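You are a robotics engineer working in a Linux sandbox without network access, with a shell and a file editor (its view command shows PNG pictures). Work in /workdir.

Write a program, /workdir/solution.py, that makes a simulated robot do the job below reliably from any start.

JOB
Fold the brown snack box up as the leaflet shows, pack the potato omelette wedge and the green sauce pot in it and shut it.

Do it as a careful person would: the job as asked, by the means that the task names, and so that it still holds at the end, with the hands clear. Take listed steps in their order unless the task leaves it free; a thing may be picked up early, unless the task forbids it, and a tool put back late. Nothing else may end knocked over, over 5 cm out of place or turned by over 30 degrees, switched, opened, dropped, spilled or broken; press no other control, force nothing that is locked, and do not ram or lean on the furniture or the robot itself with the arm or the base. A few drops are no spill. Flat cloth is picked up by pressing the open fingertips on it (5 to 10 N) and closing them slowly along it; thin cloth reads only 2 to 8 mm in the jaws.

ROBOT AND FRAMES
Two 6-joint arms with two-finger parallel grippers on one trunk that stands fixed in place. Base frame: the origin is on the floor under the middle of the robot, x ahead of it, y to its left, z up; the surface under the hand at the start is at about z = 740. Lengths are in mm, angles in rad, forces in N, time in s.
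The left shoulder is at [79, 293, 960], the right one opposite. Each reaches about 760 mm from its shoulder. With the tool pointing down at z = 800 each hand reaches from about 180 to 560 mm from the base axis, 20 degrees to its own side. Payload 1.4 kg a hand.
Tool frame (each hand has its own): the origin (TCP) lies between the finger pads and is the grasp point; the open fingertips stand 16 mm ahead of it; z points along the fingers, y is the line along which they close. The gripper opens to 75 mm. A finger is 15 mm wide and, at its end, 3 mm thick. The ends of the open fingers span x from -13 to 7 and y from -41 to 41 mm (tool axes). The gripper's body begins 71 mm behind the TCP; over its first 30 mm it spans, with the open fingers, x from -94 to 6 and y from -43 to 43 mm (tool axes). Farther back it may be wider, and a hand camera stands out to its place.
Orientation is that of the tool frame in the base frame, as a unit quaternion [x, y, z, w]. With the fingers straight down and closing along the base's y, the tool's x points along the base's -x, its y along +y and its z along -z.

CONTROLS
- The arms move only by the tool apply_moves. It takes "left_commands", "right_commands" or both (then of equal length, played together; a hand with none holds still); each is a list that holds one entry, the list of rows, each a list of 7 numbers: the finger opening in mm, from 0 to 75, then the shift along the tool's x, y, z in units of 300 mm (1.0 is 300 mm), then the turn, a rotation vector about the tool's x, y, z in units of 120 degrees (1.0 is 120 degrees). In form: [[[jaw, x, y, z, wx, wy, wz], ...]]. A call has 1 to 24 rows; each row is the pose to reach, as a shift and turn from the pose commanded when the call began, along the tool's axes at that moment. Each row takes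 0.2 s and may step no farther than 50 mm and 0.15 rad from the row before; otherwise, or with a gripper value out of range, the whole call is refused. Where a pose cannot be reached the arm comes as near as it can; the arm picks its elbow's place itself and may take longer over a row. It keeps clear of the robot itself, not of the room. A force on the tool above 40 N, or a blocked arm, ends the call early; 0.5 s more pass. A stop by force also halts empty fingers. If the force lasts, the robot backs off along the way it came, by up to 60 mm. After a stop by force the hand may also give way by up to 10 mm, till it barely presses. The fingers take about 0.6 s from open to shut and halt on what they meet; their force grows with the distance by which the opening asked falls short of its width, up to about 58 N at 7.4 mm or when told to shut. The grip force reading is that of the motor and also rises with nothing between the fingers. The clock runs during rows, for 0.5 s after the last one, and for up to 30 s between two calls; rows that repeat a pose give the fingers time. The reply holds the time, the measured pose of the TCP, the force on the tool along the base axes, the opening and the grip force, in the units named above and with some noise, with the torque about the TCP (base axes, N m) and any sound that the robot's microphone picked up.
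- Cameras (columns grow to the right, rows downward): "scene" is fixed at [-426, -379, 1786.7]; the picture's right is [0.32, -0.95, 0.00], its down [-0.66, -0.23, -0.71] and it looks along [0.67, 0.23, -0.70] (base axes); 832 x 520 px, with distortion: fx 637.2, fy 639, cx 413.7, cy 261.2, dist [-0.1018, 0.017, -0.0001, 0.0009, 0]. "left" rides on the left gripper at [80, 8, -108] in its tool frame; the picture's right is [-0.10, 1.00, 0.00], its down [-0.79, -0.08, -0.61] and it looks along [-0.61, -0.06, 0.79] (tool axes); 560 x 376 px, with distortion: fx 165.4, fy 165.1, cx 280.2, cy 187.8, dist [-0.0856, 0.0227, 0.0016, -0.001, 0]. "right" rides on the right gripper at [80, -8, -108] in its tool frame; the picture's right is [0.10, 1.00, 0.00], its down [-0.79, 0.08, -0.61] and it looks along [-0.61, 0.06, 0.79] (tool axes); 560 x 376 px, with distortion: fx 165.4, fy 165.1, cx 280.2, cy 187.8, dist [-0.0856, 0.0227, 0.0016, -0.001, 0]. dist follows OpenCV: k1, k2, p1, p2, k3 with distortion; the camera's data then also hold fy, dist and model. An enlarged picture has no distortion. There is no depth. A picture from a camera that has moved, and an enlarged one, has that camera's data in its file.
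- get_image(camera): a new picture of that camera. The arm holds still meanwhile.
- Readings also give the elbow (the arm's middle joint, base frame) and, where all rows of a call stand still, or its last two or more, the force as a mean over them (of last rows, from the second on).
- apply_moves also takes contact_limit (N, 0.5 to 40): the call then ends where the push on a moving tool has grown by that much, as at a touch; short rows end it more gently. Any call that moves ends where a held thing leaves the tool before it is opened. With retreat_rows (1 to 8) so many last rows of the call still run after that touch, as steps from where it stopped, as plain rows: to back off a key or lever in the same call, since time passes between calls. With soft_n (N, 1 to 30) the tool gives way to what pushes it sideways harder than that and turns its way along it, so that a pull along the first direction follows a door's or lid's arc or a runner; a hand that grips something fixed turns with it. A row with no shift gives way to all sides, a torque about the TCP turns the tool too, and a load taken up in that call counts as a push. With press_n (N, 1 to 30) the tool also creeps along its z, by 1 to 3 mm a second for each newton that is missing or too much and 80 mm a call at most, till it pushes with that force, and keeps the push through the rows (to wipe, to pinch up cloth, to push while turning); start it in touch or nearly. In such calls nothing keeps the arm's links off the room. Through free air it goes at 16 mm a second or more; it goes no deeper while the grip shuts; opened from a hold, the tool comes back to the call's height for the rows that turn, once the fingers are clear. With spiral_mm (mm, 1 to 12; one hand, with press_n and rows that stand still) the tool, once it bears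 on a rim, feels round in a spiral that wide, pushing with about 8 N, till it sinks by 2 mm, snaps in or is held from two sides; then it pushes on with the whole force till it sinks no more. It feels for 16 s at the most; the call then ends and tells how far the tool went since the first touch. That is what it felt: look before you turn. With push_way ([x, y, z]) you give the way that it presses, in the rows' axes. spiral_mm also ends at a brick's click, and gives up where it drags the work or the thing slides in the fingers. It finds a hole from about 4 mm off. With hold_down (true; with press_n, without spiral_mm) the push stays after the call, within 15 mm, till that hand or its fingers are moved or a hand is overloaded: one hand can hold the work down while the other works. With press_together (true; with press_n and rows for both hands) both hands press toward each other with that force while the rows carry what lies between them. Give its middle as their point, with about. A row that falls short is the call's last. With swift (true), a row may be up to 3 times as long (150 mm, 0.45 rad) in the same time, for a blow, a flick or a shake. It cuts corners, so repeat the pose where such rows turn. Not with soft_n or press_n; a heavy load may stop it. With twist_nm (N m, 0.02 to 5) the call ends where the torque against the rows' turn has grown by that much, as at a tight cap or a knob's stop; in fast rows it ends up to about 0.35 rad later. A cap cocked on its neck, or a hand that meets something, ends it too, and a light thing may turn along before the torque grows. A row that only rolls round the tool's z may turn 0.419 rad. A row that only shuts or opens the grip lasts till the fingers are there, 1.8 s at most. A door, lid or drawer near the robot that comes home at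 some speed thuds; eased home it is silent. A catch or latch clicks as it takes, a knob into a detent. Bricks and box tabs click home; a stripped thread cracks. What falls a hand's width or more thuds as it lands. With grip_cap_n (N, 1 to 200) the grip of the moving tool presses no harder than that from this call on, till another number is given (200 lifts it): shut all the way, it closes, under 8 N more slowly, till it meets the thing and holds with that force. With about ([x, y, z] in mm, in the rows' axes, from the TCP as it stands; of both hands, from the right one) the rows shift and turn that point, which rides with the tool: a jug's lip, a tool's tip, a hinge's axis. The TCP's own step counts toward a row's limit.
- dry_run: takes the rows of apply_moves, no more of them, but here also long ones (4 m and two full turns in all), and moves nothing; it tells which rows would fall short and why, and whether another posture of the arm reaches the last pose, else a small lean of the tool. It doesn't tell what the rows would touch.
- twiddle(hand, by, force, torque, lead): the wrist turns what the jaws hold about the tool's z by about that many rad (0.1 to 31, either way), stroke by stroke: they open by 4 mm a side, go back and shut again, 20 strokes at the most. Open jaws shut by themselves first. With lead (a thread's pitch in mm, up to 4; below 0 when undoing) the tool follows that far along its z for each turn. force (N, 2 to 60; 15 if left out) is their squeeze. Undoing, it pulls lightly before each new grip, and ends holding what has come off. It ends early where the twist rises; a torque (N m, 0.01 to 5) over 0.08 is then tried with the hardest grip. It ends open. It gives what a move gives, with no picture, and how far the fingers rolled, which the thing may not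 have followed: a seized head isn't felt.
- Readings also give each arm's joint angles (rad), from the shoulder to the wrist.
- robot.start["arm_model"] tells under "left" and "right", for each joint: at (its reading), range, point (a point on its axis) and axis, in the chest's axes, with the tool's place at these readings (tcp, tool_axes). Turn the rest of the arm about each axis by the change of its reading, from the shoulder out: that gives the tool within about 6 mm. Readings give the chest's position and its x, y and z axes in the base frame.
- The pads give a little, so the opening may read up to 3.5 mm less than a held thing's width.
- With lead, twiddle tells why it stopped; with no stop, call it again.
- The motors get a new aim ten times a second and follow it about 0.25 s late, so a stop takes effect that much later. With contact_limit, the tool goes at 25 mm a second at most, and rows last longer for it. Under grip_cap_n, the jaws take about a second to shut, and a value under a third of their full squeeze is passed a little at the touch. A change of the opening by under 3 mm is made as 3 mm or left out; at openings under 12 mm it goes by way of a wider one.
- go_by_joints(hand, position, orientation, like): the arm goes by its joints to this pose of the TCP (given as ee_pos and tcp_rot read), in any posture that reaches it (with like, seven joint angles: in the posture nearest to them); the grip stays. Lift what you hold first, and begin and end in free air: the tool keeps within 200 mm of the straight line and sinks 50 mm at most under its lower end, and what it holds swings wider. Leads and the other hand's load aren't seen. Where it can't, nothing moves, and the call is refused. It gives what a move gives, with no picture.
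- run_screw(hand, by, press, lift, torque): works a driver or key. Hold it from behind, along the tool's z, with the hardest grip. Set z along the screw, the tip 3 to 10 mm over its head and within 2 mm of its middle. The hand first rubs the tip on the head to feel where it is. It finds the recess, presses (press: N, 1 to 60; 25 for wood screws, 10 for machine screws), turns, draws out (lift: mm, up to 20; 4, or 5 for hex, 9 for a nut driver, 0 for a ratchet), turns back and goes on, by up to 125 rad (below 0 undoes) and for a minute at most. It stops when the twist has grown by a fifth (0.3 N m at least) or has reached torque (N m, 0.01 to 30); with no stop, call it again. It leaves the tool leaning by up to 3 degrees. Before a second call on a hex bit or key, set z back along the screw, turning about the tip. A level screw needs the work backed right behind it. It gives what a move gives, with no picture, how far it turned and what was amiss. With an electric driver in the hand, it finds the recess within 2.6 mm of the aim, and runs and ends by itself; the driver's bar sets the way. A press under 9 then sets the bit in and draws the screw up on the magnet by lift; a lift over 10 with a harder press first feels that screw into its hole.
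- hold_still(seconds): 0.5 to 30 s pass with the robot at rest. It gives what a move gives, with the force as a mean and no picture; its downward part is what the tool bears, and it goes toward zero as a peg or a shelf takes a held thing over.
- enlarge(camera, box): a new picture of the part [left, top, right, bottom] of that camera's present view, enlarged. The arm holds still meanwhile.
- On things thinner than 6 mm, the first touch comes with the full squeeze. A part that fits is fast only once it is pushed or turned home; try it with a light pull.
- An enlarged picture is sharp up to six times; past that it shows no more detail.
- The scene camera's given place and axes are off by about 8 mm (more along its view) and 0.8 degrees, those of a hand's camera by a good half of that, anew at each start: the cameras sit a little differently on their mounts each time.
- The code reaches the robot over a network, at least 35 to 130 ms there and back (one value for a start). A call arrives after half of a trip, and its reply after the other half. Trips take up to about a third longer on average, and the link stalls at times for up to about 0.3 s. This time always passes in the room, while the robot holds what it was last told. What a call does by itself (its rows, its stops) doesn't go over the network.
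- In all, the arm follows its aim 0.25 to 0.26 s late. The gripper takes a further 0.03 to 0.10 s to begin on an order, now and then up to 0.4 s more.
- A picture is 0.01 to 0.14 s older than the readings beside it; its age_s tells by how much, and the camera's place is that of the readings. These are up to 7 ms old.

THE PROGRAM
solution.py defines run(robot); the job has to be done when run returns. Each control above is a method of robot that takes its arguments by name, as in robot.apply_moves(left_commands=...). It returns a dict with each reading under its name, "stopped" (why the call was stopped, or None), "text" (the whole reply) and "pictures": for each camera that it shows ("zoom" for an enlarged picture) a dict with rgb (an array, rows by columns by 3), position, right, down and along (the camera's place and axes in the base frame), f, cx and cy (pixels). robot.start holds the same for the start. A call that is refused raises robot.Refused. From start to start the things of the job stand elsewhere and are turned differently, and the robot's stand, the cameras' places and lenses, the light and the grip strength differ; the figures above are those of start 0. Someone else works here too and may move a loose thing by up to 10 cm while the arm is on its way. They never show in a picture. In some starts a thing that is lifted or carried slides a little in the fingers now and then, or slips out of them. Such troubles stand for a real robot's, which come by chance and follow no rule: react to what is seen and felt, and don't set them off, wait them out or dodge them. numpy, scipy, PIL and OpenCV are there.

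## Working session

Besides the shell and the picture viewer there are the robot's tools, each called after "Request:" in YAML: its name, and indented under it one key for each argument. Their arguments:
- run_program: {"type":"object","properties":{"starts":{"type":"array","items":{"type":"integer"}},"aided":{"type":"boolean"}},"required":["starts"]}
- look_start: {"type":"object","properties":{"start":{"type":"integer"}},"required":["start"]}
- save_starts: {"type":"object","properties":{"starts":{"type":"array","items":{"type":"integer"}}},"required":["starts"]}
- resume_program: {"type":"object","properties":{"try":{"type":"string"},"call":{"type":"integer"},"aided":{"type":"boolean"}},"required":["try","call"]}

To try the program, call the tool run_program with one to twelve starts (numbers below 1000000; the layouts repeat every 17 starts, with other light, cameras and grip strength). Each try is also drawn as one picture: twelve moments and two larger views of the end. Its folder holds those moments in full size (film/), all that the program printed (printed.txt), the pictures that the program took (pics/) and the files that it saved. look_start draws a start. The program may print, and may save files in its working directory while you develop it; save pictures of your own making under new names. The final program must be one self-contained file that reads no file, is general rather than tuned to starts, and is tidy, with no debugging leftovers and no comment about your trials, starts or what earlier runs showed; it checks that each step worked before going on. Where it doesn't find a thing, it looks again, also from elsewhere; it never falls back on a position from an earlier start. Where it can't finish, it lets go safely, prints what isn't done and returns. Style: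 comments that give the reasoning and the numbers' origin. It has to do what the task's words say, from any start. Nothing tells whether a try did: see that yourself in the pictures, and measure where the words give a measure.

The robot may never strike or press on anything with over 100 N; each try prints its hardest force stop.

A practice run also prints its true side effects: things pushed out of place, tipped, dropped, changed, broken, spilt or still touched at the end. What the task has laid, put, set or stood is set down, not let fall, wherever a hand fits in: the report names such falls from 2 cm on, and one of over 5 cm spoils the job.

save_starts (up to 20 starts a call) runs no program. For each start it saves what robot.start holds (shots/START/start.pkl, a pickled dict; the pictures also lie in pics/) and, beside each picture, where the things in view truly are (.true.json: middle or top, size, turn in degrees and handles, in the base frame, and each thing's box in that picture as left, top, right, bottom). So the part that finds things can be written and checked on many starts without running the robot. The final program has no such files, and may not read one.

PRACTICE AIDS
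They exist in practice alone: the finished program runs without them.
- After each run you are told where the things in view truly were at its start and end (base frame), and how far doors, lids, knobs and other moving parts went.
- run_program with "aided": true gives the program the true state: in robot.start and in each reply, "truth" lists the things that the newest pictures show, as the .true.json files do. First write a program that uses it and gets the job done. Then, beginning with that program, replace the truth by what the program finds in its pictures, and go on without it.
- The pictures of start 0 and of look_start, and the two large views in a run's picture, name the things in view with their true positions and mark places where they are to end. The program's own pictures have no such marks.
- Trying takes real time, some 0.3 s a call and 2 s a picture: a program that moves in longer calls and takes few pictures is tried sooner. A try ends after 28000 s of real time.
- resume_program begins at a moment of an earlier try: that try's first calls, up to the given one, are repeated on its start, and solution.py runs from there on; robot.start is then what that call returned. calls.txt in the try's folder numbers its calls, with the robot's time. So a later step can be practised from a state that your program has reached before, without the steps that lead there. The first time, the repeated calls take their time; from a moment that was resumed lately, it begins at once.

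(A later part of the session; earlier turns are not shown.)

```bash
cd /workdir; wc -l src/*.py; grep -n "GRIP\|def take_up\|def holds" src/*.py
```

```text
   197 src/a_geo.py
   241 src/b_arm.py
   244 src/c_room.py
   414 src/d_eyes.py
    14 src/data40.py
    54 src/dry.py
   349 src/e_strokes.py
     9 src/ed.py
    11 src/ev.py
   413 src/f_hands.py
   454 src/g_job.py
    10 src/gr.py
    25 src/ld.py
    11 src/lifts.py
     7 src/show40.py
    26 src/sim.py
    14 src/t.py
    20 src/t2.py
    11 src/t3.py
    13 src/v.py
    13 src/vt.py
    84 src/x_aid.py
    31 src/x_data.py
    21 src/x_drag.py
     3 src/x_fix.py
    16 src/x_flap.py
    21 src/x_pinch.py
    20 src/x_shy.py
    12 src/x_sweep.py
    11 src/x_wedge.py
  2769 total
src/dry.py:46:    def take_up(s,arm,name,grip,h): s.log.append(f'{name}:{arm.name[0].upper()}{lean(grip):.0f}'); super().take_up(arm,name,grip,h)
src/e_strokes.py:64:def holds(spots, states, jaw=50, R=LEVEL):
src/f_hands.py:9:GRIP = {'pot': (52, [42]), 'wedge': (46, np.arange(46.5, 42, -.5))}
src/f_hands.py:353:        width, (G, effort) = GRIP[name][0], grasps(name)
src/f_hands.py:374:    def take_up(self, arm, name, grip, height):
src/f_hands.py:375:        (width, openings), place = GRIP[name], self.things[name]
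src/f_hands.py:393:    def holds(self, arm, name):
src/f_hands.py:395:        return arm.squeeze > .6 and abs(arm.opening - GRIP[name][0]) < 8
src/g_job.py:53:        for name in GRIP:
src/g_job.py:365:        if len(self.packed) < len(GRIP):
src/g_job.py:370:        for name in GRIP:
src/g_job.py:403:            for name in set(GRIP) - self.packed:
src/g_job.py:443:        missing += [f'the {name} is not packed' for name in GRIP if name not in self.packed]
src/x_wedge.py:3:def take_up(s,arm,name,grip,height):
```

```bash
cd /workdir/src; cat b_arm.py
```

```text
# ------------------------------------------------------------------ the arms

JOINTS = [0, 1, 3, 4, 5, 6]  # the third of the seven readings is a joint that this arm lacks
TIP = pose([0, 0, 16])  # the fingertips from the TCP
CAMERA = pose([80, 0, -124])  # the hand camera from the fingertips
# The joints' servos: stiffness (N m per rad) and the lead that overcomes their friction (rad).
STIFFNESS = np.array([80, 80, 80, 10, 10, 10])
FRICTION = np.array([5, 11, 11, 7, 4, 5]) / 1000
# What the motor readings miss, as the hand cameras show it: bending (rad per N m), and play that
# is taken up against the last motion and by the arm's weight (rad).
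BENDING = np.array([0, .52, .42, 6, 1.1, 0]) / 1000
PLAY = np.array([2.6, .74, .15, .43, 1, 1]) / 1000
SAG = np.array([0, 2.2, 0, 2.8, 3.8, 0]) / 1000
LINK_KG = np.array([1.47, .98, .47, .35, .6])
# The spread of the errors that are new at each start: joint zeros, the camera's mount (shift, turn)
# and the arm's foot (shift, tilt).
ERROR_SPREAD = np.array([.01, .01, .01, .03, .03, .05] + [4] * 3 + [.005] * 3 + [8, 4, 2.5, .004, .004, 1e-4])


def bent(q, least):
    """Keep the elbow off its straight, singular pose at 0.24 rad; shoulder and wrist make up for that."""
    return q + np.maximum(least - q[..., 2:3], 0) * [0, -.5, 1, -.5, 0, 0]


class Arm:
    """Kinematics of one arm, its estimated errors, and what it was last told."""

    def __init__(self, name, start):
        model, chest = start['arm_model'][name], np.array([0, 0, 960])
        self.name, self.side = name, 1 if name == 'left' else -1
        self.q0 = np.array(model['at'])[JOINTS]
        self.points = np.array(model['point'])[JOINTS] + chest
        self.axes = unit(np.array(model['axis'])[JOINTS])
        self.low, self.high = np.array(model['range'])[JOINTS].T
        self.tips0 = pose(model['tcp'] + chest, nearest_rotation(model['tool_axes'])) @ TIP
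        self.errors = np.zeros(len(ERROR_SPREAD))
        self.view = self.card = None  # its camera's last picture, and the card's colour in that camera
        self.way = np.zeros(6)  # which way each joint last turned, -1 to 1
        self.read(start)
        self.jaw = self.opening
        self.restart()

    def read(self, reply):
        x, y, z, w = unit(reply[self.name + '_tcp_rot'])
        vector = unit([x, y, z]) * 2 * math.atan2(norm([x, y, z]), w)
        self.reading = pose(reply[self.name + '_ee_pos'], rot(vector)) @ TIP
        self.q = np.array(reply[self.name + '_joint angles'])[JOINTS]
        self.opening, self.squeeze = reply[self.name + '_opening'], reply[self.name + '_gripper_force']

    def restart(self):
        """Go on from where the arm is."""
        self.command, self.q_aim, self.aim = self.reading, self.q.copy(), self.tips()
        self.push, self.anchored = np.zeros(3), False

    def nominal(self, q):
        """The fingertips' pose and the joints' points and axes, as the robot reckons them."""
        R, t, points, axes_now = np.eye(3), np.zeros(3), np.empty((6, 3)), np.empty((6, 3))
        for i in range(6):
            points[i], axes_now[i] = R @ self.points[i] + t, R @ self.axes[i]
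            R = R @ rot(self.axes[i] * (q[i] - self.q0[i]))
            t = points[i] - R @ self.points[i]
        return pose(t, R) @ self.tips0, points, axes_now

    def slack(self, q, way):
        """How far the links have turned beyond the motors."""
        T, P, A = self.nominal(q)
        centres = np.array([*(P[1:4] + P[2:5]) / 2, P[5], apply(T, [-35, 0, -106])])
        load = np.zeros(6)
        for i in range(1, 6):
            lever = LINK_KG[i - 1:] @ (centres[i - 1:] - P[i])
            load[i] = .00981 * (lever[0] * A[i, 1] - lever[1] * A[i, 0])
        return BENDING * load + SAG * np.tanh(load / .15) - PLAY * way

    def foot(self, errors):
        # The stand gives under the arm: on average 2 mm down and 0.015 rad of tilt.
        return pose(errors[12:15] - 2 * UP) @ about(self.points[0], errors[15:] + [0, -.015, 0])

    def real(self, q, errors=None, slack=None):
        """As nominal, but where things truly are."""
        errors = self.errors if errors is None else errors
        T, P, A = self.nominal(q + errors[:6] + (self.slack(q, self.way) if slack is None else slack))
        T[:3, 3] -= 1.65 * (unit(P[2] - P[1]) + unit(P[3] - P[2]))  # both long links are that much short
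        foot = self.foot(errors)
        return foot @ T, apply(foot, P), A @ foot[:3, :3].T

    def tips(self):
        """Where the fingertips are now."""
        return self.real(self.q)[0] @ inv(self.nominal(self.q)[0]) @ self.reading

    def joints_near(self, T, q):
        """Damped Newton steps from q to the joints for the true pose T; and the miss (1 rad as 200 mm)."""
        for _ in range(20):
            now, P, A = self.real(q)
            miss = np.r_[T[:3, 3] - now[:3, 3], 200 * rot_vector(T[:3, :3] @ now[:3, :3].T)]
            if norm(miss) < .05:
                break
            J = np.c_[np.cross(A, now[:3, 3] - P), 200 * A].T
            step = np.linalg.solve(J.T @ J + 25 * np.eye(6), J.T @ miss)
            q = np.clip(bent(q + step * min(1, .5 / (abs(step).max() + 1e-9)), .36), self.low, self.high)
        return q, norm(miss)

    def command_for(self, q, push):
        """The pose to ask for so that the soft joints come to q and the fingertips push as given."""
        T, P, A = self.nominal(q)
        torque = np.cross(A, T[:3, 3] - P) @ push / 1000
        return self.nominal(q + self.way * FRICTION + torque / STIFFNESS)[0]

    def posture(self, T):
        """In closed form, for any array of poses: the joints, the reach to spare (mm), and points on the links.

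        The lengths are those of the robot's arm model: upper arm, forearm and the wrist's offsets.
        """
        foot, shoulder, upper, fore = self.foot(self.errors), np.array([*self.points[0][:2], 960]), 262.3, 250.6
        T = inv(foot) @ T
        x, z = T[..., :3, 0], T[..., :3, 2]
        wrist = T[..., :3, 3] - 44 * x - 182.3 * z
        out = unit((wrist - shoulder) * [1, 1, 0])
        pitch = np.arctan2((z * out).sum(-1), z[..., 2]) % (2 * np.pi)
        swing = np.arcsin(np.clip((z * np.cross(UP, out)).sum(-1), -1, 1))
        link = np.cos(pitch)[..., None] * out - np.sin(pitch)[..., None] * UP
        roll = np.arctan2((x * np.cross(z, link)).sum(-1), (x * link).sum(-1))
        far = ((wrist - shoulder) * out).sum(-1) - 20 - 74 * np.sin(pitch)
        high = wrist[..., 2] - shoulder[2] - 74 * np.cos(pitch)
        span = np.hypot(far, high)
        bend = np.arccos(np.clip((span ** 2 - upper ** 2 - fore ** 2) / (2 * upper * fore), -1, 1))
        lift = np.arctan2(far, high) - np.arctan2(fore * np.sin(bend), upper + fore * np.cos(bend))
        q = np.stack([-self.side * np.arctan2(out[..., 1], out[..., 0]), lift, bend + .24, pitch - lift - bend - .24,
                      np.pi / 2 + self.side * swing, -self.side * roll], -1) - self.errors[:6]
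        spare = np.minimum(upper + fore - 6 - span, (np.minimum(q - self.low, self.high - q).min(-1) - .05) * 200)
        root = shoulder + 20 * out
        elbow = root + upper * (out * np.sin(lift)[..., None] + UP * np.cos(lift)[..., None])
        end = root + out * far[..., None] + UP * high[..., None]
        links = [wrist - 40 * link, wrist - 70 * link, end, (end + wrist) / 2 - 25 * link]
        links += [elbow + (end - elbow) * t for t in (0, .2, .4, .6, .8)]
        return q, spare, apply(foot, np.stack(links, -2))


class Rig:
    """Moves the arms along true poses."""

    def __init__(self, robot):
        self.robot, self.heard = robot, ''
        self.load = None  # while a thing is in the air: the arm, the thing, and the pose in which it was taken
        self.arms = [Arm(name, robot.start) for name in HANDS]

    def other(self, arm):
        return self.arms[arm is self.arms[0]]

    def take(self, reply):
        self.heard += ' '.join(line for line in reply['text'].split('\n') if 'heard' in line)
        for arm in self.arms:
            arm.read(reply)

    def wait(self, seconds):
        self.take(self.robot.hold_still(seconds=seconds))

    def anchor(self, arm):
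        """Rows count from the commanded pose, which is not reported; go_by_joints sets it to a known one."""
        T = arm.command @ inv(TIP)
        vector = rot_vector(T[:3, :3])
        quaternion = [*(unit(vector) * math.sin(norm(vector) / 2)).tolist(), math.cos(norm(vector) / 2)]
        try:
            self.take(self.robot.go_by_joints(hand=arm.name, position=T[:3, 3].tolist(), orientation=quaternion,
                                              like=np.insert(arm.q, 2, 0).tolist()))
        except self.robot.Refused:
            return
        arm.anchored = True

    def go(self, arm, path, **options):
        self.go_together({arm: path}, **options)

    def go_together(self, paths, step=20, twist=.1, hold=1, **options):
        """Follow paths of equal length. A waypoint is a pose, or (pose, jaw) or (pose, jaw, push).

        A row takes 0.2 s, so step (mm) and twist (rad) set the speed; hold repeats the last row.
        """
        rows, before = {arm: [] for arm in paths}, {arm: (arm.aim, arm.q_aim, arm.push) for arm in paths}
        for waypoints in zip(*paths.values()):
            waypoints = [w if isinstance(w, tuple) else (w,) for w in waypoints]
            longest = np.max([distance(arm.aim, w[0]) for arm, w in zip(paths, waypoints)], 0)
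            count = max(1, math.ceil((longest / [step, twist]).max() - .01))
            for arm, w in zip(paths, waypoints):
                jaw = w[1] if len(w) > 1 else arm.jaw
                push = w[2] if len(w) > 2 else np.zeros(3)
                for part in np.arange(1, count + 1) / count:
                    q, miss = arm.joints_near(between(arm.aim, w[0], part), arm.q_aim)
                    if miss > 25:
                        for own, state in before.items():
                            own.aim, own.q_aim, own.push = state
                        raise Setback(f'the {arm.name} hand cannot reach its way')
                    arm.way, arm.q_aim = np.clip(arm.way + (q - arm.q_aim) / .002, -1, 1), q
                    command = arm.command_for(q, arm.push + (push - arm.push) * part)
                    rows[arm].append((command, arm.jaw + (jaw - arm.jaw) * part))
                arm.aim, arm.jaw, arm.push = w[0], jaw, push
        self.play(rows, hold, options)

    def play(self, rows, hold, options):
        """Cut the rows to the robot's limits (50 mm and 0.15 rad a row, 24 rows a call) and send them."""
        short, last = {arm: [] for arm in rows}, {arm: arm.command for arm in rows}
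        for row in zip(*rows.values()):
            longest = np.max([distance(last[arm] @ inv(TIP), T @ inv(TIP)) for arm, (T, _) in zip(rows, row)], 0)
            count = max(1, math.ceil((longest / [46, .14]).max()))
            for arm, (T, jaw) in zip(rows, row):
                short[arm] += [(between(last[arm], T, (i + 1) / count), jaw) for i in range(count)]
                last[arm] = T
        for own in short.values():
            own += own[-1:] * hold
        size = math.ceil(len(own) / math.ceil(len(own) / 24))
        for first in range(0, len(own), size):
            stop = self.send({arm: own[first:first + size] for arm, own in short.items()}, options)
            if 'left the tool' in stop and not self.load:
                # That was only card sliding between the fingers. Both arms' commands were reset, so both go on.
                done = first + int(re.search(r'row (\d+)', stop)[1]) - 1
                rest = {arm: short.get(arm, [(arm.command, arm.jaw)] * len(own))[done:] for arm in self.arms}
                for arm in self.arms:
                    arm.command, arm.anchored = arm.reading, False
                return self.play(rest, 0, options)
            if stop:
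                self.load = None if 'left the tool' in stop else self.load
                # A stop sets both arms' commands to where they are; a pose out of reach only that of the arm concerned.
                for arm in rows if stop.startswith(('out of reach', 'refused')) else self.arms:
                    arm.restart()
                raise Setback(f'a move fell short ({stop})')

    def send(self, rows, options):
        """One call; gives the reason if it was cut short."""
        commands = {}
        for arm, own in rows.items():
            moves = [(TIP @ inv(arm.command) @ T @ inv(TIP), jaw) for T, jaw in own]
            commands[arm.name + '_commands'] = [[
                np.r_[np.clip(jaw, 0, 75), D[:3, 3] / 300, rot_vector(D[:3, :3]) / rad(120)].tolist()
                for D, jaw in moves]]
        try:
            reply = self.robot.apply_moves(**commands, **options)
        except self.robot.Refused as why:
            return f'refused: {why}'
        self.take(reply)
        for arm, own in rows.items():
            arm.command = own[-1][0]
        return (reply['stopped'] or '').split(';')[0] or 'out of reach' * ('out of reach' in reply['text'])
```

```bash
cd /workdir/src; cat f_hands.py
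```

```text
# ------------------------------------------------------------------ looking, placing and carrying

# Where both arms reach the box most freely: x, y and yaw; and how far from there counts as one unit.
EASY_PLACE, EASY_RANGE = np.array([394, -63, -20]), np.array([45, 60, 22])
OVERLOOKS = (), (.45, 0, 1.3, 1.2), (.75, .1, 1.3, 1.48)  # postures, as for raised, that show the whole table
# For each thing: its width between the pads, and the openings to try. The wedge answers with 3.5 N per mm and
# dents at 7 N, while a grip that is capped by force overshoots by some millimetres; so it is felt for in small steps.
GRIP = {'pot': (52, [42]), 'wedge': (46, np.arange(46.5, 42, -.5))}


class Hands(Eyes):
    """What all the steps share: looks, presses, and making room."""

    def __init__(self, robot):
        super().__init__(robot)
        self.overview = []  # the last pictures of the whole table
        self.latched = self.pressed_home = False  # the front wall's tabs, and the lid
        self.packed = set()
        self.unsure = {}  # the creases that a step has begun on, with the range in which each may now be

    def in_base(self, path):
        waypoints = [w if isinstance(w, tuple) else (w,) for w in path]
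        return [(self.box @ w[0], *w[1:2], *(self.box[:3, :3] @ push for push in w[2:])) for w in waypoints]

    def move(self, arm, path, **options):
        """As go, for a path in the box frame."""
        self.go(arm, self.in_base(path), **options)

    def tips_in_box(self, arm):
        return apply(inv(self.box), arm.tips()[:3, 3])

    def survey(self):
        """Three pictures of the table from each hand, taken from above the leaflet's top."""
        self.overview = []
        for arm in self.arms:
            self.go_home(arm)
        for arm in self.arms:
            for joints in OVERLOOKS:
                self.travel(arm, self.raised(arm, *joints), 75)
                self.overview.append(self.snap(arm))
            self.go_home(arm)

    def seek(self, name):
        """Find a thing in the overview; failing that, in new pictures from nearer and from farther out."""
        if self.find_thing(name, self.overview, (520, 100), 340) > FOUND:
            return
        self.survey()
        views = list(self.overview)
        for arm in self.arms:
            for joints in ((-.4, .3, 1.1, 1.1), (.1, .5, .8, 1.3), (.5, .5, .8, 1.3)):
                self.travel(arm, self.raised(arm, *joints), 75)
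                views.append(self.snap(arm))
            self.go_home(arm)
        for some in [views] + [[view] for view in views]:
            if self.find_thing(name, some, (520, 100), 420) > FOUND:
                return
        raise Setback(f'the {name} is not to be seen')

    def calibrate(self, arm, count=9):
        """Picture the flat blank from postures that differ as much as can be: this shows the arm's errors."""
        chance, weights = np.random.default_rng(0), [2, 1, 1, 1.5, 1.5, 1]
        T = pose(apply(self.box, chance.uniform([-150, -170, 85], [150, 170, 170], (2000, 3))), ANY[chance.integers(len(ANY), size=2000)])
        eye, (q, spare, _) = (T @ CAMERA)[:, :3, 3], arm.posture(T)
        target = eye + T[:, :3, 2] * ((TABLE - eye[:, 2]) / T[:, 2, 2])[:, None]
        good = (spare > 20) & (self.free_room(arm, T, 0) > 35) & (norm(target - self.box[:3, 3]) < 130)
        T, q, chosen = T[good], q[good] * weights, []
        while len(chosen) < min(count, len(q)):
            chosen.append(np.argmax(norm(q[:, None] - np.r_[q[chosen], [q.mean(0)]]).min(1)))
        while chosen:
            nearest = chosen.pop(np.argmin(abs(q[chosen] - arm.q * weights).max(1)))
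            self.travel(arm, T[nearest], 0)
            self.follow([self.snap(arm)], 0)
        self.go_home(arm)

    def viewpoints(self, arm, target, count):
        """Reachable poses all round a point in the box frame that have it in the free part of the picture."""
        chance = np.random.default_rng(0)
        R = ANY[chance.integers(len(ANY), size=1500)]
        # The fingers hide the picture's lower middle, so the point may lie up to 50 degrees to either side of them.
        rays = unit(np.c_[chance.uniform([-.55, -1.2], [-.12, 1.2], (len(R), 2)), np.ones(len(R))])
        eyes = target - (R @ rays[..., None])[..., 0] * chance.uniform(190, 330, (len(R), 1))
        T = pose(eyes - R @ CAMERA[:3, 3], R)
        T = T[(T[:, 2, 3] > 40) & (arm.posture(self.box @ T)[1] > 15)]
        room = np.minimum(self.room(arm, self.box @ T, 0), box_room(T, 0, self.angles))
        return self.box @ T[room > 28][:count]

    def inspect(self, ranges, count=2, arm=None):
        """Measure the creases named in ranges, whose angles may be anywhere from low to high.

        The pictures are taken from where the outline tells most about them. Only the given arm moves, if any is.
        """
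        names, views, options = list(ranges), [], []
        target = np.mean([corners.mean(0) for name, corners in zip(NAMES, panel_corners(self.angles)) if name in ranges], 0)
        for seer in [arm] if arm else self.arms:
            T = self.viewpoints(seer, target, 50)
            for T in T[self.from_other(seer, T, 0) > 15] if arm else T:
                options.append((seer, T, self.telling(seer.view.moved(T), names)))
        known = np.eye(len(names)) / 8 ** 2
        while options and len(views) < count:
            seer, T, told = options.pop(np.argmax([
                np.linalg.slogdet(known + told)[1] / len(names) - .12 * abs(seer.posture(T)[0] - seer.q).max() for seer, T, told in options]))
            known = known + told
            if not arm:
                self.go_home(self.other(seer))
            self.travel(seer, T, 0)
            views.append(self.snap(seer))
            options = [option for option in options if norm((option[1] @ CAMERA - T @ CAMERA)[:3, 3]) > 90]
        self.measure(views, ranges)
        self.unsure = {}

    def measure(self, views, ranges):
        # Back wall and lid make up for each other, so neither can be found alone.
        pair = {name: ranges[name] for name in OPEN if name in ranges}
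        before, fits = (self.state(), self.spread), []
        for attempt in range(3):
            # A box that has shifted misleads the search. So a poor fit is repeated from where the box is found
            # with the angles that were expected, and from where the last fit put it.
            box = self.box
            self.set_state(before[0].copy())
            self.spread = before[1].copy()
            if attempt == 1:
                self.follow(views, 4)
                box = self.box
                self.set_state(before[0].copy())
                self.spread = before[1].copy()
            self.box = box
            for group in [pair] * bool(pair) + [{name: span} for name, span in ranges.items() if name not in pair]:
                self.scan(views, group)
            self.doubt(ANGLE_PART, [min(8, np.ptp(ranges[name]) / 5) if name in ranges else .5 for name in CREASES])
            fits.append((*self.follow(views), self.state(), self.spread))
            if fits[-1][0] > .8 * fits[-1][1]:
                break
        agree, sought, x, self.spread = max(fits, key=lambda fit: 1.6 * fit[0] - .6 * fit[1])
        self.set_state(x)
        self.expect(**{name: np.clip(self.angles[name], low - 2, high + 2) for name, (low, high) in ranges.items()})
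        return agree, sought

    def approach(self, arm, T, jaw):
        """Come to a stroke's first pose and look again, since the box may have been moved meanwhile."""
        before = self.box
        self.travel(arm, self.box @ T, jaw)
        agree, sought = self.follow([self.snap(arm)])
        if np.greater(distance(before, self.box), (14, .08)).any() or agree < .3 * sought - 10:
            raise Setback('the box is not where it was')

    def press(self, arm, path, jaw, force):
        self.approach(arm, path[0], jaw)
        T = path[1]
        # The last millimetres and the first newtons come slowly: a fingertip that lands at 30 mm/s strikes with 40 N.
        pushes = [(T, jaw, -push * UP) for push in (1, 2, 3, *np.linspace(4.5, force, 6))]
        self.move(arm, [shift(T, z * UP) for z in (20, 10, 7, 5, 3, 1.5, 0)] + pushes)
        # Under this push the arm bends, so that its readings put the fingertips up to 8 mm too low.
        if not -14 < self.tips_in_box(arm)[2] - T[2, 3] < 7:
            raise Setback(f'the {arm.name} fingertips did not come down on the card')

    def let_up(self, arm):
        self.go(arm, [arm.aim, shift(arm.aim, 8 * UP)], hold=0)
        self.withdraw(arm)

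    def grip_wall(self, arm, path):
        self.approach(arm, path[0], 32)
        self.move(arm, [path[2], (path[2], 0)], hold=5, grip_cap_n=25)
        if arm.opening > 12 or self.tips_in_box(arm)[2] > 52:
            raise Setback('the wall is not between the fingers')

    def let_go(self, arm, jaw=30):
        self.go(arm, [arm.aim], hold=0)
        self.go(arm, [(arm.aim, jaw)], hold=3, grip_cap_n=200)
        self.withdraw(arm)

    def best_plan(self, box, demand, **options):
        """A demand lists alternatives, each the arguments of plan; either arm may take the lead."""
        return max((self.plan(arm, box, *choice, **options) for choice in demand for arm in self.arms),
                   key=lambda plan: plan.merit)

    def arrange(self, *demands):
        """Bring the box to where all the demands can be met, clear things away, and plan the first demand."""
        for moves in range(5):
            goal, _ = self.placement(demands, content=moves > 0 or not self.handles())
            stays = goal is self.box
            self.clear_way(goal, demands[0], 12 if stays or self.handles() else 28)  # a sliding blank may turn a little
            if stays:
                break
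            self.drag(goal)
        plan = self.best_plan(self.box, demands[0], ignore=self.packed)
        if plan.room < -8:
            raise Setback('there is no room for the hands')
        if len(plan.paths) == 1:
            self.go_home(self.other(plan.arm))
        return plan

    def clear_way(self, goal, demand, margin):
        """Park the things that the box would meet on its way to the goal, or the hands when it is there."""
        on_the_way = [between(self.box, goal, part) for part in np.linspace(0, 1, 6)]
        for name in sorted(set(self.things) - self.packed):
            footprint = apply(self.things[name], FOOTPRINT[name])
            without, beside = (self.best_plan(goal, demand, ignore=set(self.things) - there, effort=1).room
                               for there in (set(), {name}))
            if self.from_card(footprint, on_the_way).min() < margin or beside < min(without, 6) - 3:
                self.park(name, on_the_way)

    def handles(self):
        """The walls by which the box can be towed."""
        return [name for name in ('wall+', 'wall-') if 75 < self.angles[name] < 110] + ['front'] * self.latched

    def from_card(self, points, boxes):
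        """The least distance of points from any panel, with the box at any of these poses."""
        return np.min([panel_distance(name, box @ frame, points)
                       for box in boxes for name, frame in panel_frames(self.angles).items()], 0)

    def box_fits(self, boxes):
        """The room that the box has at these poses: off the leaflet and the beam, with its weight on the table."""
        points = apply(boxes, folded(panel_frames(self.angles), EDGE_PANEL[::6], np.c_[EDGES[::6, 2:4], 0 * EDGES[::6, 0]]))
        weight = apply(boxes, [(x, y, 0) for x in (-70, 70) for y in (-55, 55)] + [(0, -150, 0)])
        return np.minimum(np.minimum(self.leaflet_distance(points) - 18, beam_distance(points) - 10).min(-1),
                          self.inside_edge(weight).min(-1))

    def judge(self, box, first, *later):
        """The merit and the room of demands with the box at that pose, things aside. For later ones it can still be moved."""
        plans = [self.best_plan(box, first, ignore=self.things, effort=1)]
        if plans[0].room < -25:
            return -999, plans[0].room
        plans += [self.best_plan(box, demand, ignore=self.things, effort=1) for demand in later]
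        worst = 0 if self.handles() else -30
        return plans[0].merit + sum(max(plan.merit, worst) for plan in plans[1:]), min(plan.room for plan in plans)

    def placement(self, demands, content):
        """Where the box should lie, with its merit: where it is if that will do, else as near to the easy place as it may."""
        now = flat(self.box)
        score, room = self.judge(self.box, *demands)
        remote = norm((now - EASY_PLACE) / EASY_RANGE)
        best, enough = (self.box, score - 2 * remote, room), 0
        if room >= 6 and (content or remote < 2.5):
            return best[:2]
        # With no wall to hold it by, the blank can be shifted but not turned.
        yaws = EASY_PLACE[2] + np.arange(-84, 85, 12) if self.handles() else now[2:]
        places = np.array([(*(EASY_PLACE[:2] + (x, y)), yaw) for x in range(-100, 200, 25) for y in range(-210, 240, 30) for yaw in yaws])
        poses = [np.array([on_table(*place) for place in now + (places - now) * part]) for part in (1, .75, .5, .25)]
        # The way there need be no clearer than where the box lies now.
        good = (self.box_fits(poses[0]) > 0) & (np.min([self.box_fits(T) for T in poses[1:]], 0) > min(self.box_fits(self.box), 0) - 3)
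        cost = 2 * norm((places - EASY_PLACE) / EASY_RANGE) + (.5 if self.handles() else 3) * norm((places - now) / EASY_RANGE) + 4
        for k in np.flatnonzero(good)[np.argsort(cost[good])][:260]:
            score, room = self.judge(poses[0][k], *demands)
            if score - cost[k] > best[1]:
                best = poses[0][k], score - cost[k], room
            enough += best[2] >= 6
            if enough > 10:
                break
        return best[:2]

    def drag(self, goal):
        """Move the box toward a pose: by a wall if one stands, else under the open fingertips."""
        kinds = [(wall_handles(name, self.angles), True) for name in self.handles()]
        kinds += [(slides(self.angles), False)] * (not self.latched)
        options = []
        for part, (strokes, firm), arm in itertools.product((1, .5, .25), kinds, self.arms):
            end = between(self.box, goal if firm else pose(goal[:3, 3], self.box[:3, :3]), part)
            T = np.array([between(self.box, end, k) for k in (0, .33, .67, 1)])[:, None, None] @ strokes.T
            q, spare, _ = arm.posture(T)
            room = np.minimum(spare, self.room(arm, T, strokes.jaw, self.packed)).min((0, 2)) - 12 * (not firm)
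            if not firm:
                room = np.minimum(room, self.inside_edge(hand_points(COARSE[[0, 4]], T, 70)).min((0, 2, 3)) - 25)
            room = np.where(abs(np.diff(q, axis=0)).max((0, 2, 3)) > 2, -99, np.minimum(room, strokes.room))
            score = merit(room) - strokes.cost + 20 * part + 25 * firm - 99 * (room < -6)
            options.append((score.max(), arm, strokes.T[score.argmax()], end, firm))
        score, arm, path, end, firm = max(options, key=lambda option: option[0])
        if score < -50:
            raise Setback('no hand can move the box')
        self.go_home(self.other(arm))
        (self.tow if firm else self.slide)(arm, path, end)

    def tow(self, arm, path, end):
        self.grip_wall(arm, path)
        start, grip = self.box, inv(self.box) @ arm.tips()
        self.go(arm, [end @ inv(self.box) @ arm.aim], step=12, twist=.05, hold=3)
        self.box = on_table(*flat(arm.tips() @ inv(grip)))
        self.doubt(BOX_PART, [4, 4, 2])
        self.things.update({name: self.box @ inv(start) @ self.things[name] for name in self.packed})
        self.let_go(arm)
        self.follow([self.snap(arm)])

    def slide(self, arm, path, end):
        self.press(arm, path, 70, 15)
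        way, grip = end[:3, 3] - self.box[:3, 3], inv(self.box) @ arm.tips()
        # The soft arm is led by the table's friction, about a third of the push.
        push = 5 * unit(way) - 15 * UP
        self.go(arm, [(arm.aim, 70, push), (shift(arm.aim, way), 70, push)], step=10, hold=2)
        self.box = on_table(*flat(arm.tips() @ inv(grip)))
        self.doubt(BOX_PART, [15, 15, 6])
        arm.aim = shift(arm.aim, (arm.tips() - arm.aim)[:3, 3] * [1, 1, 0])
        self.go(arm, [(arm.aim, 70, -10 * UP)], hold=0)
        self.let_up(arm)
        near = self.snap(arm)
        self.travel(arm, self.raised(arm, *OVERLOOKS[1]), 75)
        self.follow([near, self.snap(arm)])

    def park(self, name, boxes):
        """Set a thing aside, on this table and well clear of the box at all these poses."""
        grid = table_grid((520, 100), 240, 12)
        floor = cv2.dilate(agreement(self.overview, by_colour(like_floor), grid), np.ones((9, 9), 'u1'))
        spots = grid[floor < .3]
        clear = [self.from_card(spots, boxes + [on_table(*EASY_PLACE)]), 1.5 * self.inside_edge(spots), self.leaflet_distance(spots)]
        clear += [norm(spots - place[:3, 3]) - 10 for other, place in self.things.items() if other != name]
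        cost = .05 * norm(spots - [430, 170, TABLE]) - .25 * np.minimum(np.min(clear, 0), 115)
        cost[np.min(clear, 0) < 55] = np.inf
        best = []
        while len(best) < 16 and cost.min() < np.inf:
            best.append((cost.min(), spots[cost.argmin()]))
            cost[norm(spots - best[-1][1]) < 45] = np.inf
        places = np.array([inv(self.box) @ on_table(*spot[:2], yaw) for _, spot in best for yaw in range(0, 360, 45)])
        if not best or not self.carry(name, places, np.repeat([cost for cost, _ in best], 8)):
            self.rake(name)

    def rake(self, name):
        """Draw a thing that no hand can grasp toward a shoulder."""
        place, options = self.things[name], []
        for arm, length, angle in itertools.product(self.arms, (70, 35), range(-60, 61, 15)):
            way = length * turn(z=angle) @ unit((arm.points[0] - place[:3, 3]) * [1, 1, 0])
            track = place[:3, 3] + np.outer([.5, 1], way)
            clear = [self.from_card(track, [self.box]), self.leaflet_distance(track)]
            clear += [norm(track - T[:3, 3]) - 35 for other, T in self.things.items() if other != name]
            if np.min(clear) > 45:
                strokes = rakes(name, inv(self.box) @ place, way @ self.box[:3, :3], self.angles)
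                (k, *_), (room, *_), (score, *_) = self.rate(arm, strokes, self.box, (name,))
                options.append((score + .2 * length * cosd(angle), room, arm, strokes.T[k], way))
        _, room, arm, path, way = max(options, key=lambda option: option[0], default=(0, -99, None, None, None))
        if room < -5:
            raise Setback(f'no hand can reach the {name}')
        self.go_home(self.other(arm))
        self.travel(arm, self.box @ path[0], 0)
        self.check_thing(name, arm)
        path = shift(self.box @ path, self.things[name][:3, 3] - place[:3, 3])
        # A push of 1 N keeps the fingers down behind it, and leaves no dent.
        push = .7 * unit(way) - UP
        self.go(arm, [shift(path[1], 15 * UP), path[1], (path[1], 0, push), (path[2], 0, push), path[2], path[3]], step=8)
        self.find_thing(name, [self.snap(arm)], place[:3, 3] + way / 2, 120)
        raise Setback(f'the {name} had to be drawn nearer first')

    def check_thing(self, name, arm, close=False):
        """It may have been moved while the arm was on its way. From close by, a finger or glare may hide part of it."""
        place = self.things[name]
        if self.find_thing(name, [self.snap(arm)], place[:3, 3], 120, place[2, 3] - TABLE) < 2 * FOUND and close:
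            self.things[name] = place
        if name not in self.things or np.greater(distance(place, self.things[name]), (14, .25)).any():
            raise Setback(f'the {name} is not where it was')

    def carry(self, name, places, cost):
        """Take a thing to the best of these places in the box frame; False where no hand can."""
        def descents(T, jaw, **options):
            return Strokes([shift(T, z * UP) for z in np.linspace(0, height, 4)], jaw, [self.angles] * 4, **options)

        width, (G, effort) = GRIP[name][0], grasps(name)
        height = 100 if self.angles['wall+'] > 20 else 50
        takes, options = descents(inv(self.box) @ self.things[name] @ G, min(width + 28, 75), cost=effort, tags=G), []
        for arm in self.arms:
            index, room, score = self.rate(arm, takes, self.box, (name,))
            grips = np.array([takes.tags[k] for k in index[room > -3]]).reshape(-1, 4, 4)
            if len(grips):
                puts = descents((places @ grips[:, None]).reshape(-1, 4, 4), width + 10,
                                cost=(cost - score[room > -3, None]).ravel(), tags=list(np.ndindex(len(grips), len(places))))
                (k, *_), (room, *_), (score, *_) = self.rate(arm, puts, self.box, (name,))
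                if room > -3:
                    options.append((score, arm, grips[puts.tags[k][0]], places[puts.tags[k][1]]))
        if not options:
            return False
        _, arm, grip, place = max(options, key=lambda option: option[0])
        self.go_home(self.other(arm))
        self.take_up(arm, name, grip, height)
        self.travel(arm, shift(self.box @ place @ grip, height * UP), pace=.5)
        self.set_down(arm, name, place, grip)
        return True

    def take_up(self, arm, name, grip, height):
        (width, openings), place = GRIP[name], self.things[name]
        self.travel(arm, shift(place @ grip, max(height, 70) * UP), min(width + 28, 75))
        for hover in (34, 0):
            self.check_thing(name, arm, close=not hover)
            self.go(arm, [shift(self.things[name] @ grip, hover * UP)], step=12)
        for jaw in openings:
            self.go(arm, [(arm.aim, width + 7)], grip_cap_n=7.5)  # the fingers cannot step by less than 3 mm
            self.go(arm, [(arm.aim, jaw)], hold=6)
            if arm.squeeze > 2.4:
                break
        if not self.holds(arm, name):
            raise Setback(f'the {name} is not between the fingers')
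        self.load = arm, name, arm.aim
        del self.things[name]
        # A grip that will not hold should show it while the thing is still low.
        self.go(arm, [shift(arm.aim, 16 * UP)], step=4, hold=4)
        self.go(arm, [shift(self.load[2], height * UP)], step=12)

    def holds(self, arm, name):
        """Empty fingers at rest read 0.2 N at most."""
        return arm.squeeze > .6 and abs(arm.opening - GRIP[name][0]) < 8

    def set_down(self, arm, name, place, grip):
        before = self.box
        self.follow([self.snap(arm)])
        if np.greater(distance(before, self.box), (14, .08)).any() or not self.holds(arm, name):
            raise Setback(f'the box or the {name} is not where it was')
        self.move(arm, [shift(place @ grip, 20 * UP)], step=15, hold=0)
        self.move(arm, [shift(place @ grip, -UP)], step=5, hold=2)
        self.release_load(arm)
        self.things[name] = self.box @ place
        if name == 'pot':  # it is round, and find_thing gives it no turn either
            self.things[name] = pose(self.things[name][:3, 3])

    def release_load(self, arm):
        arm.jaw = arm.opening + 10
        self.go(arm, [arm.aim], hold=3, grip_cap_n=200)
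        self.load = None
        self.go(arm, [shift(arm.aim, 100 * UP)], step=15)
```

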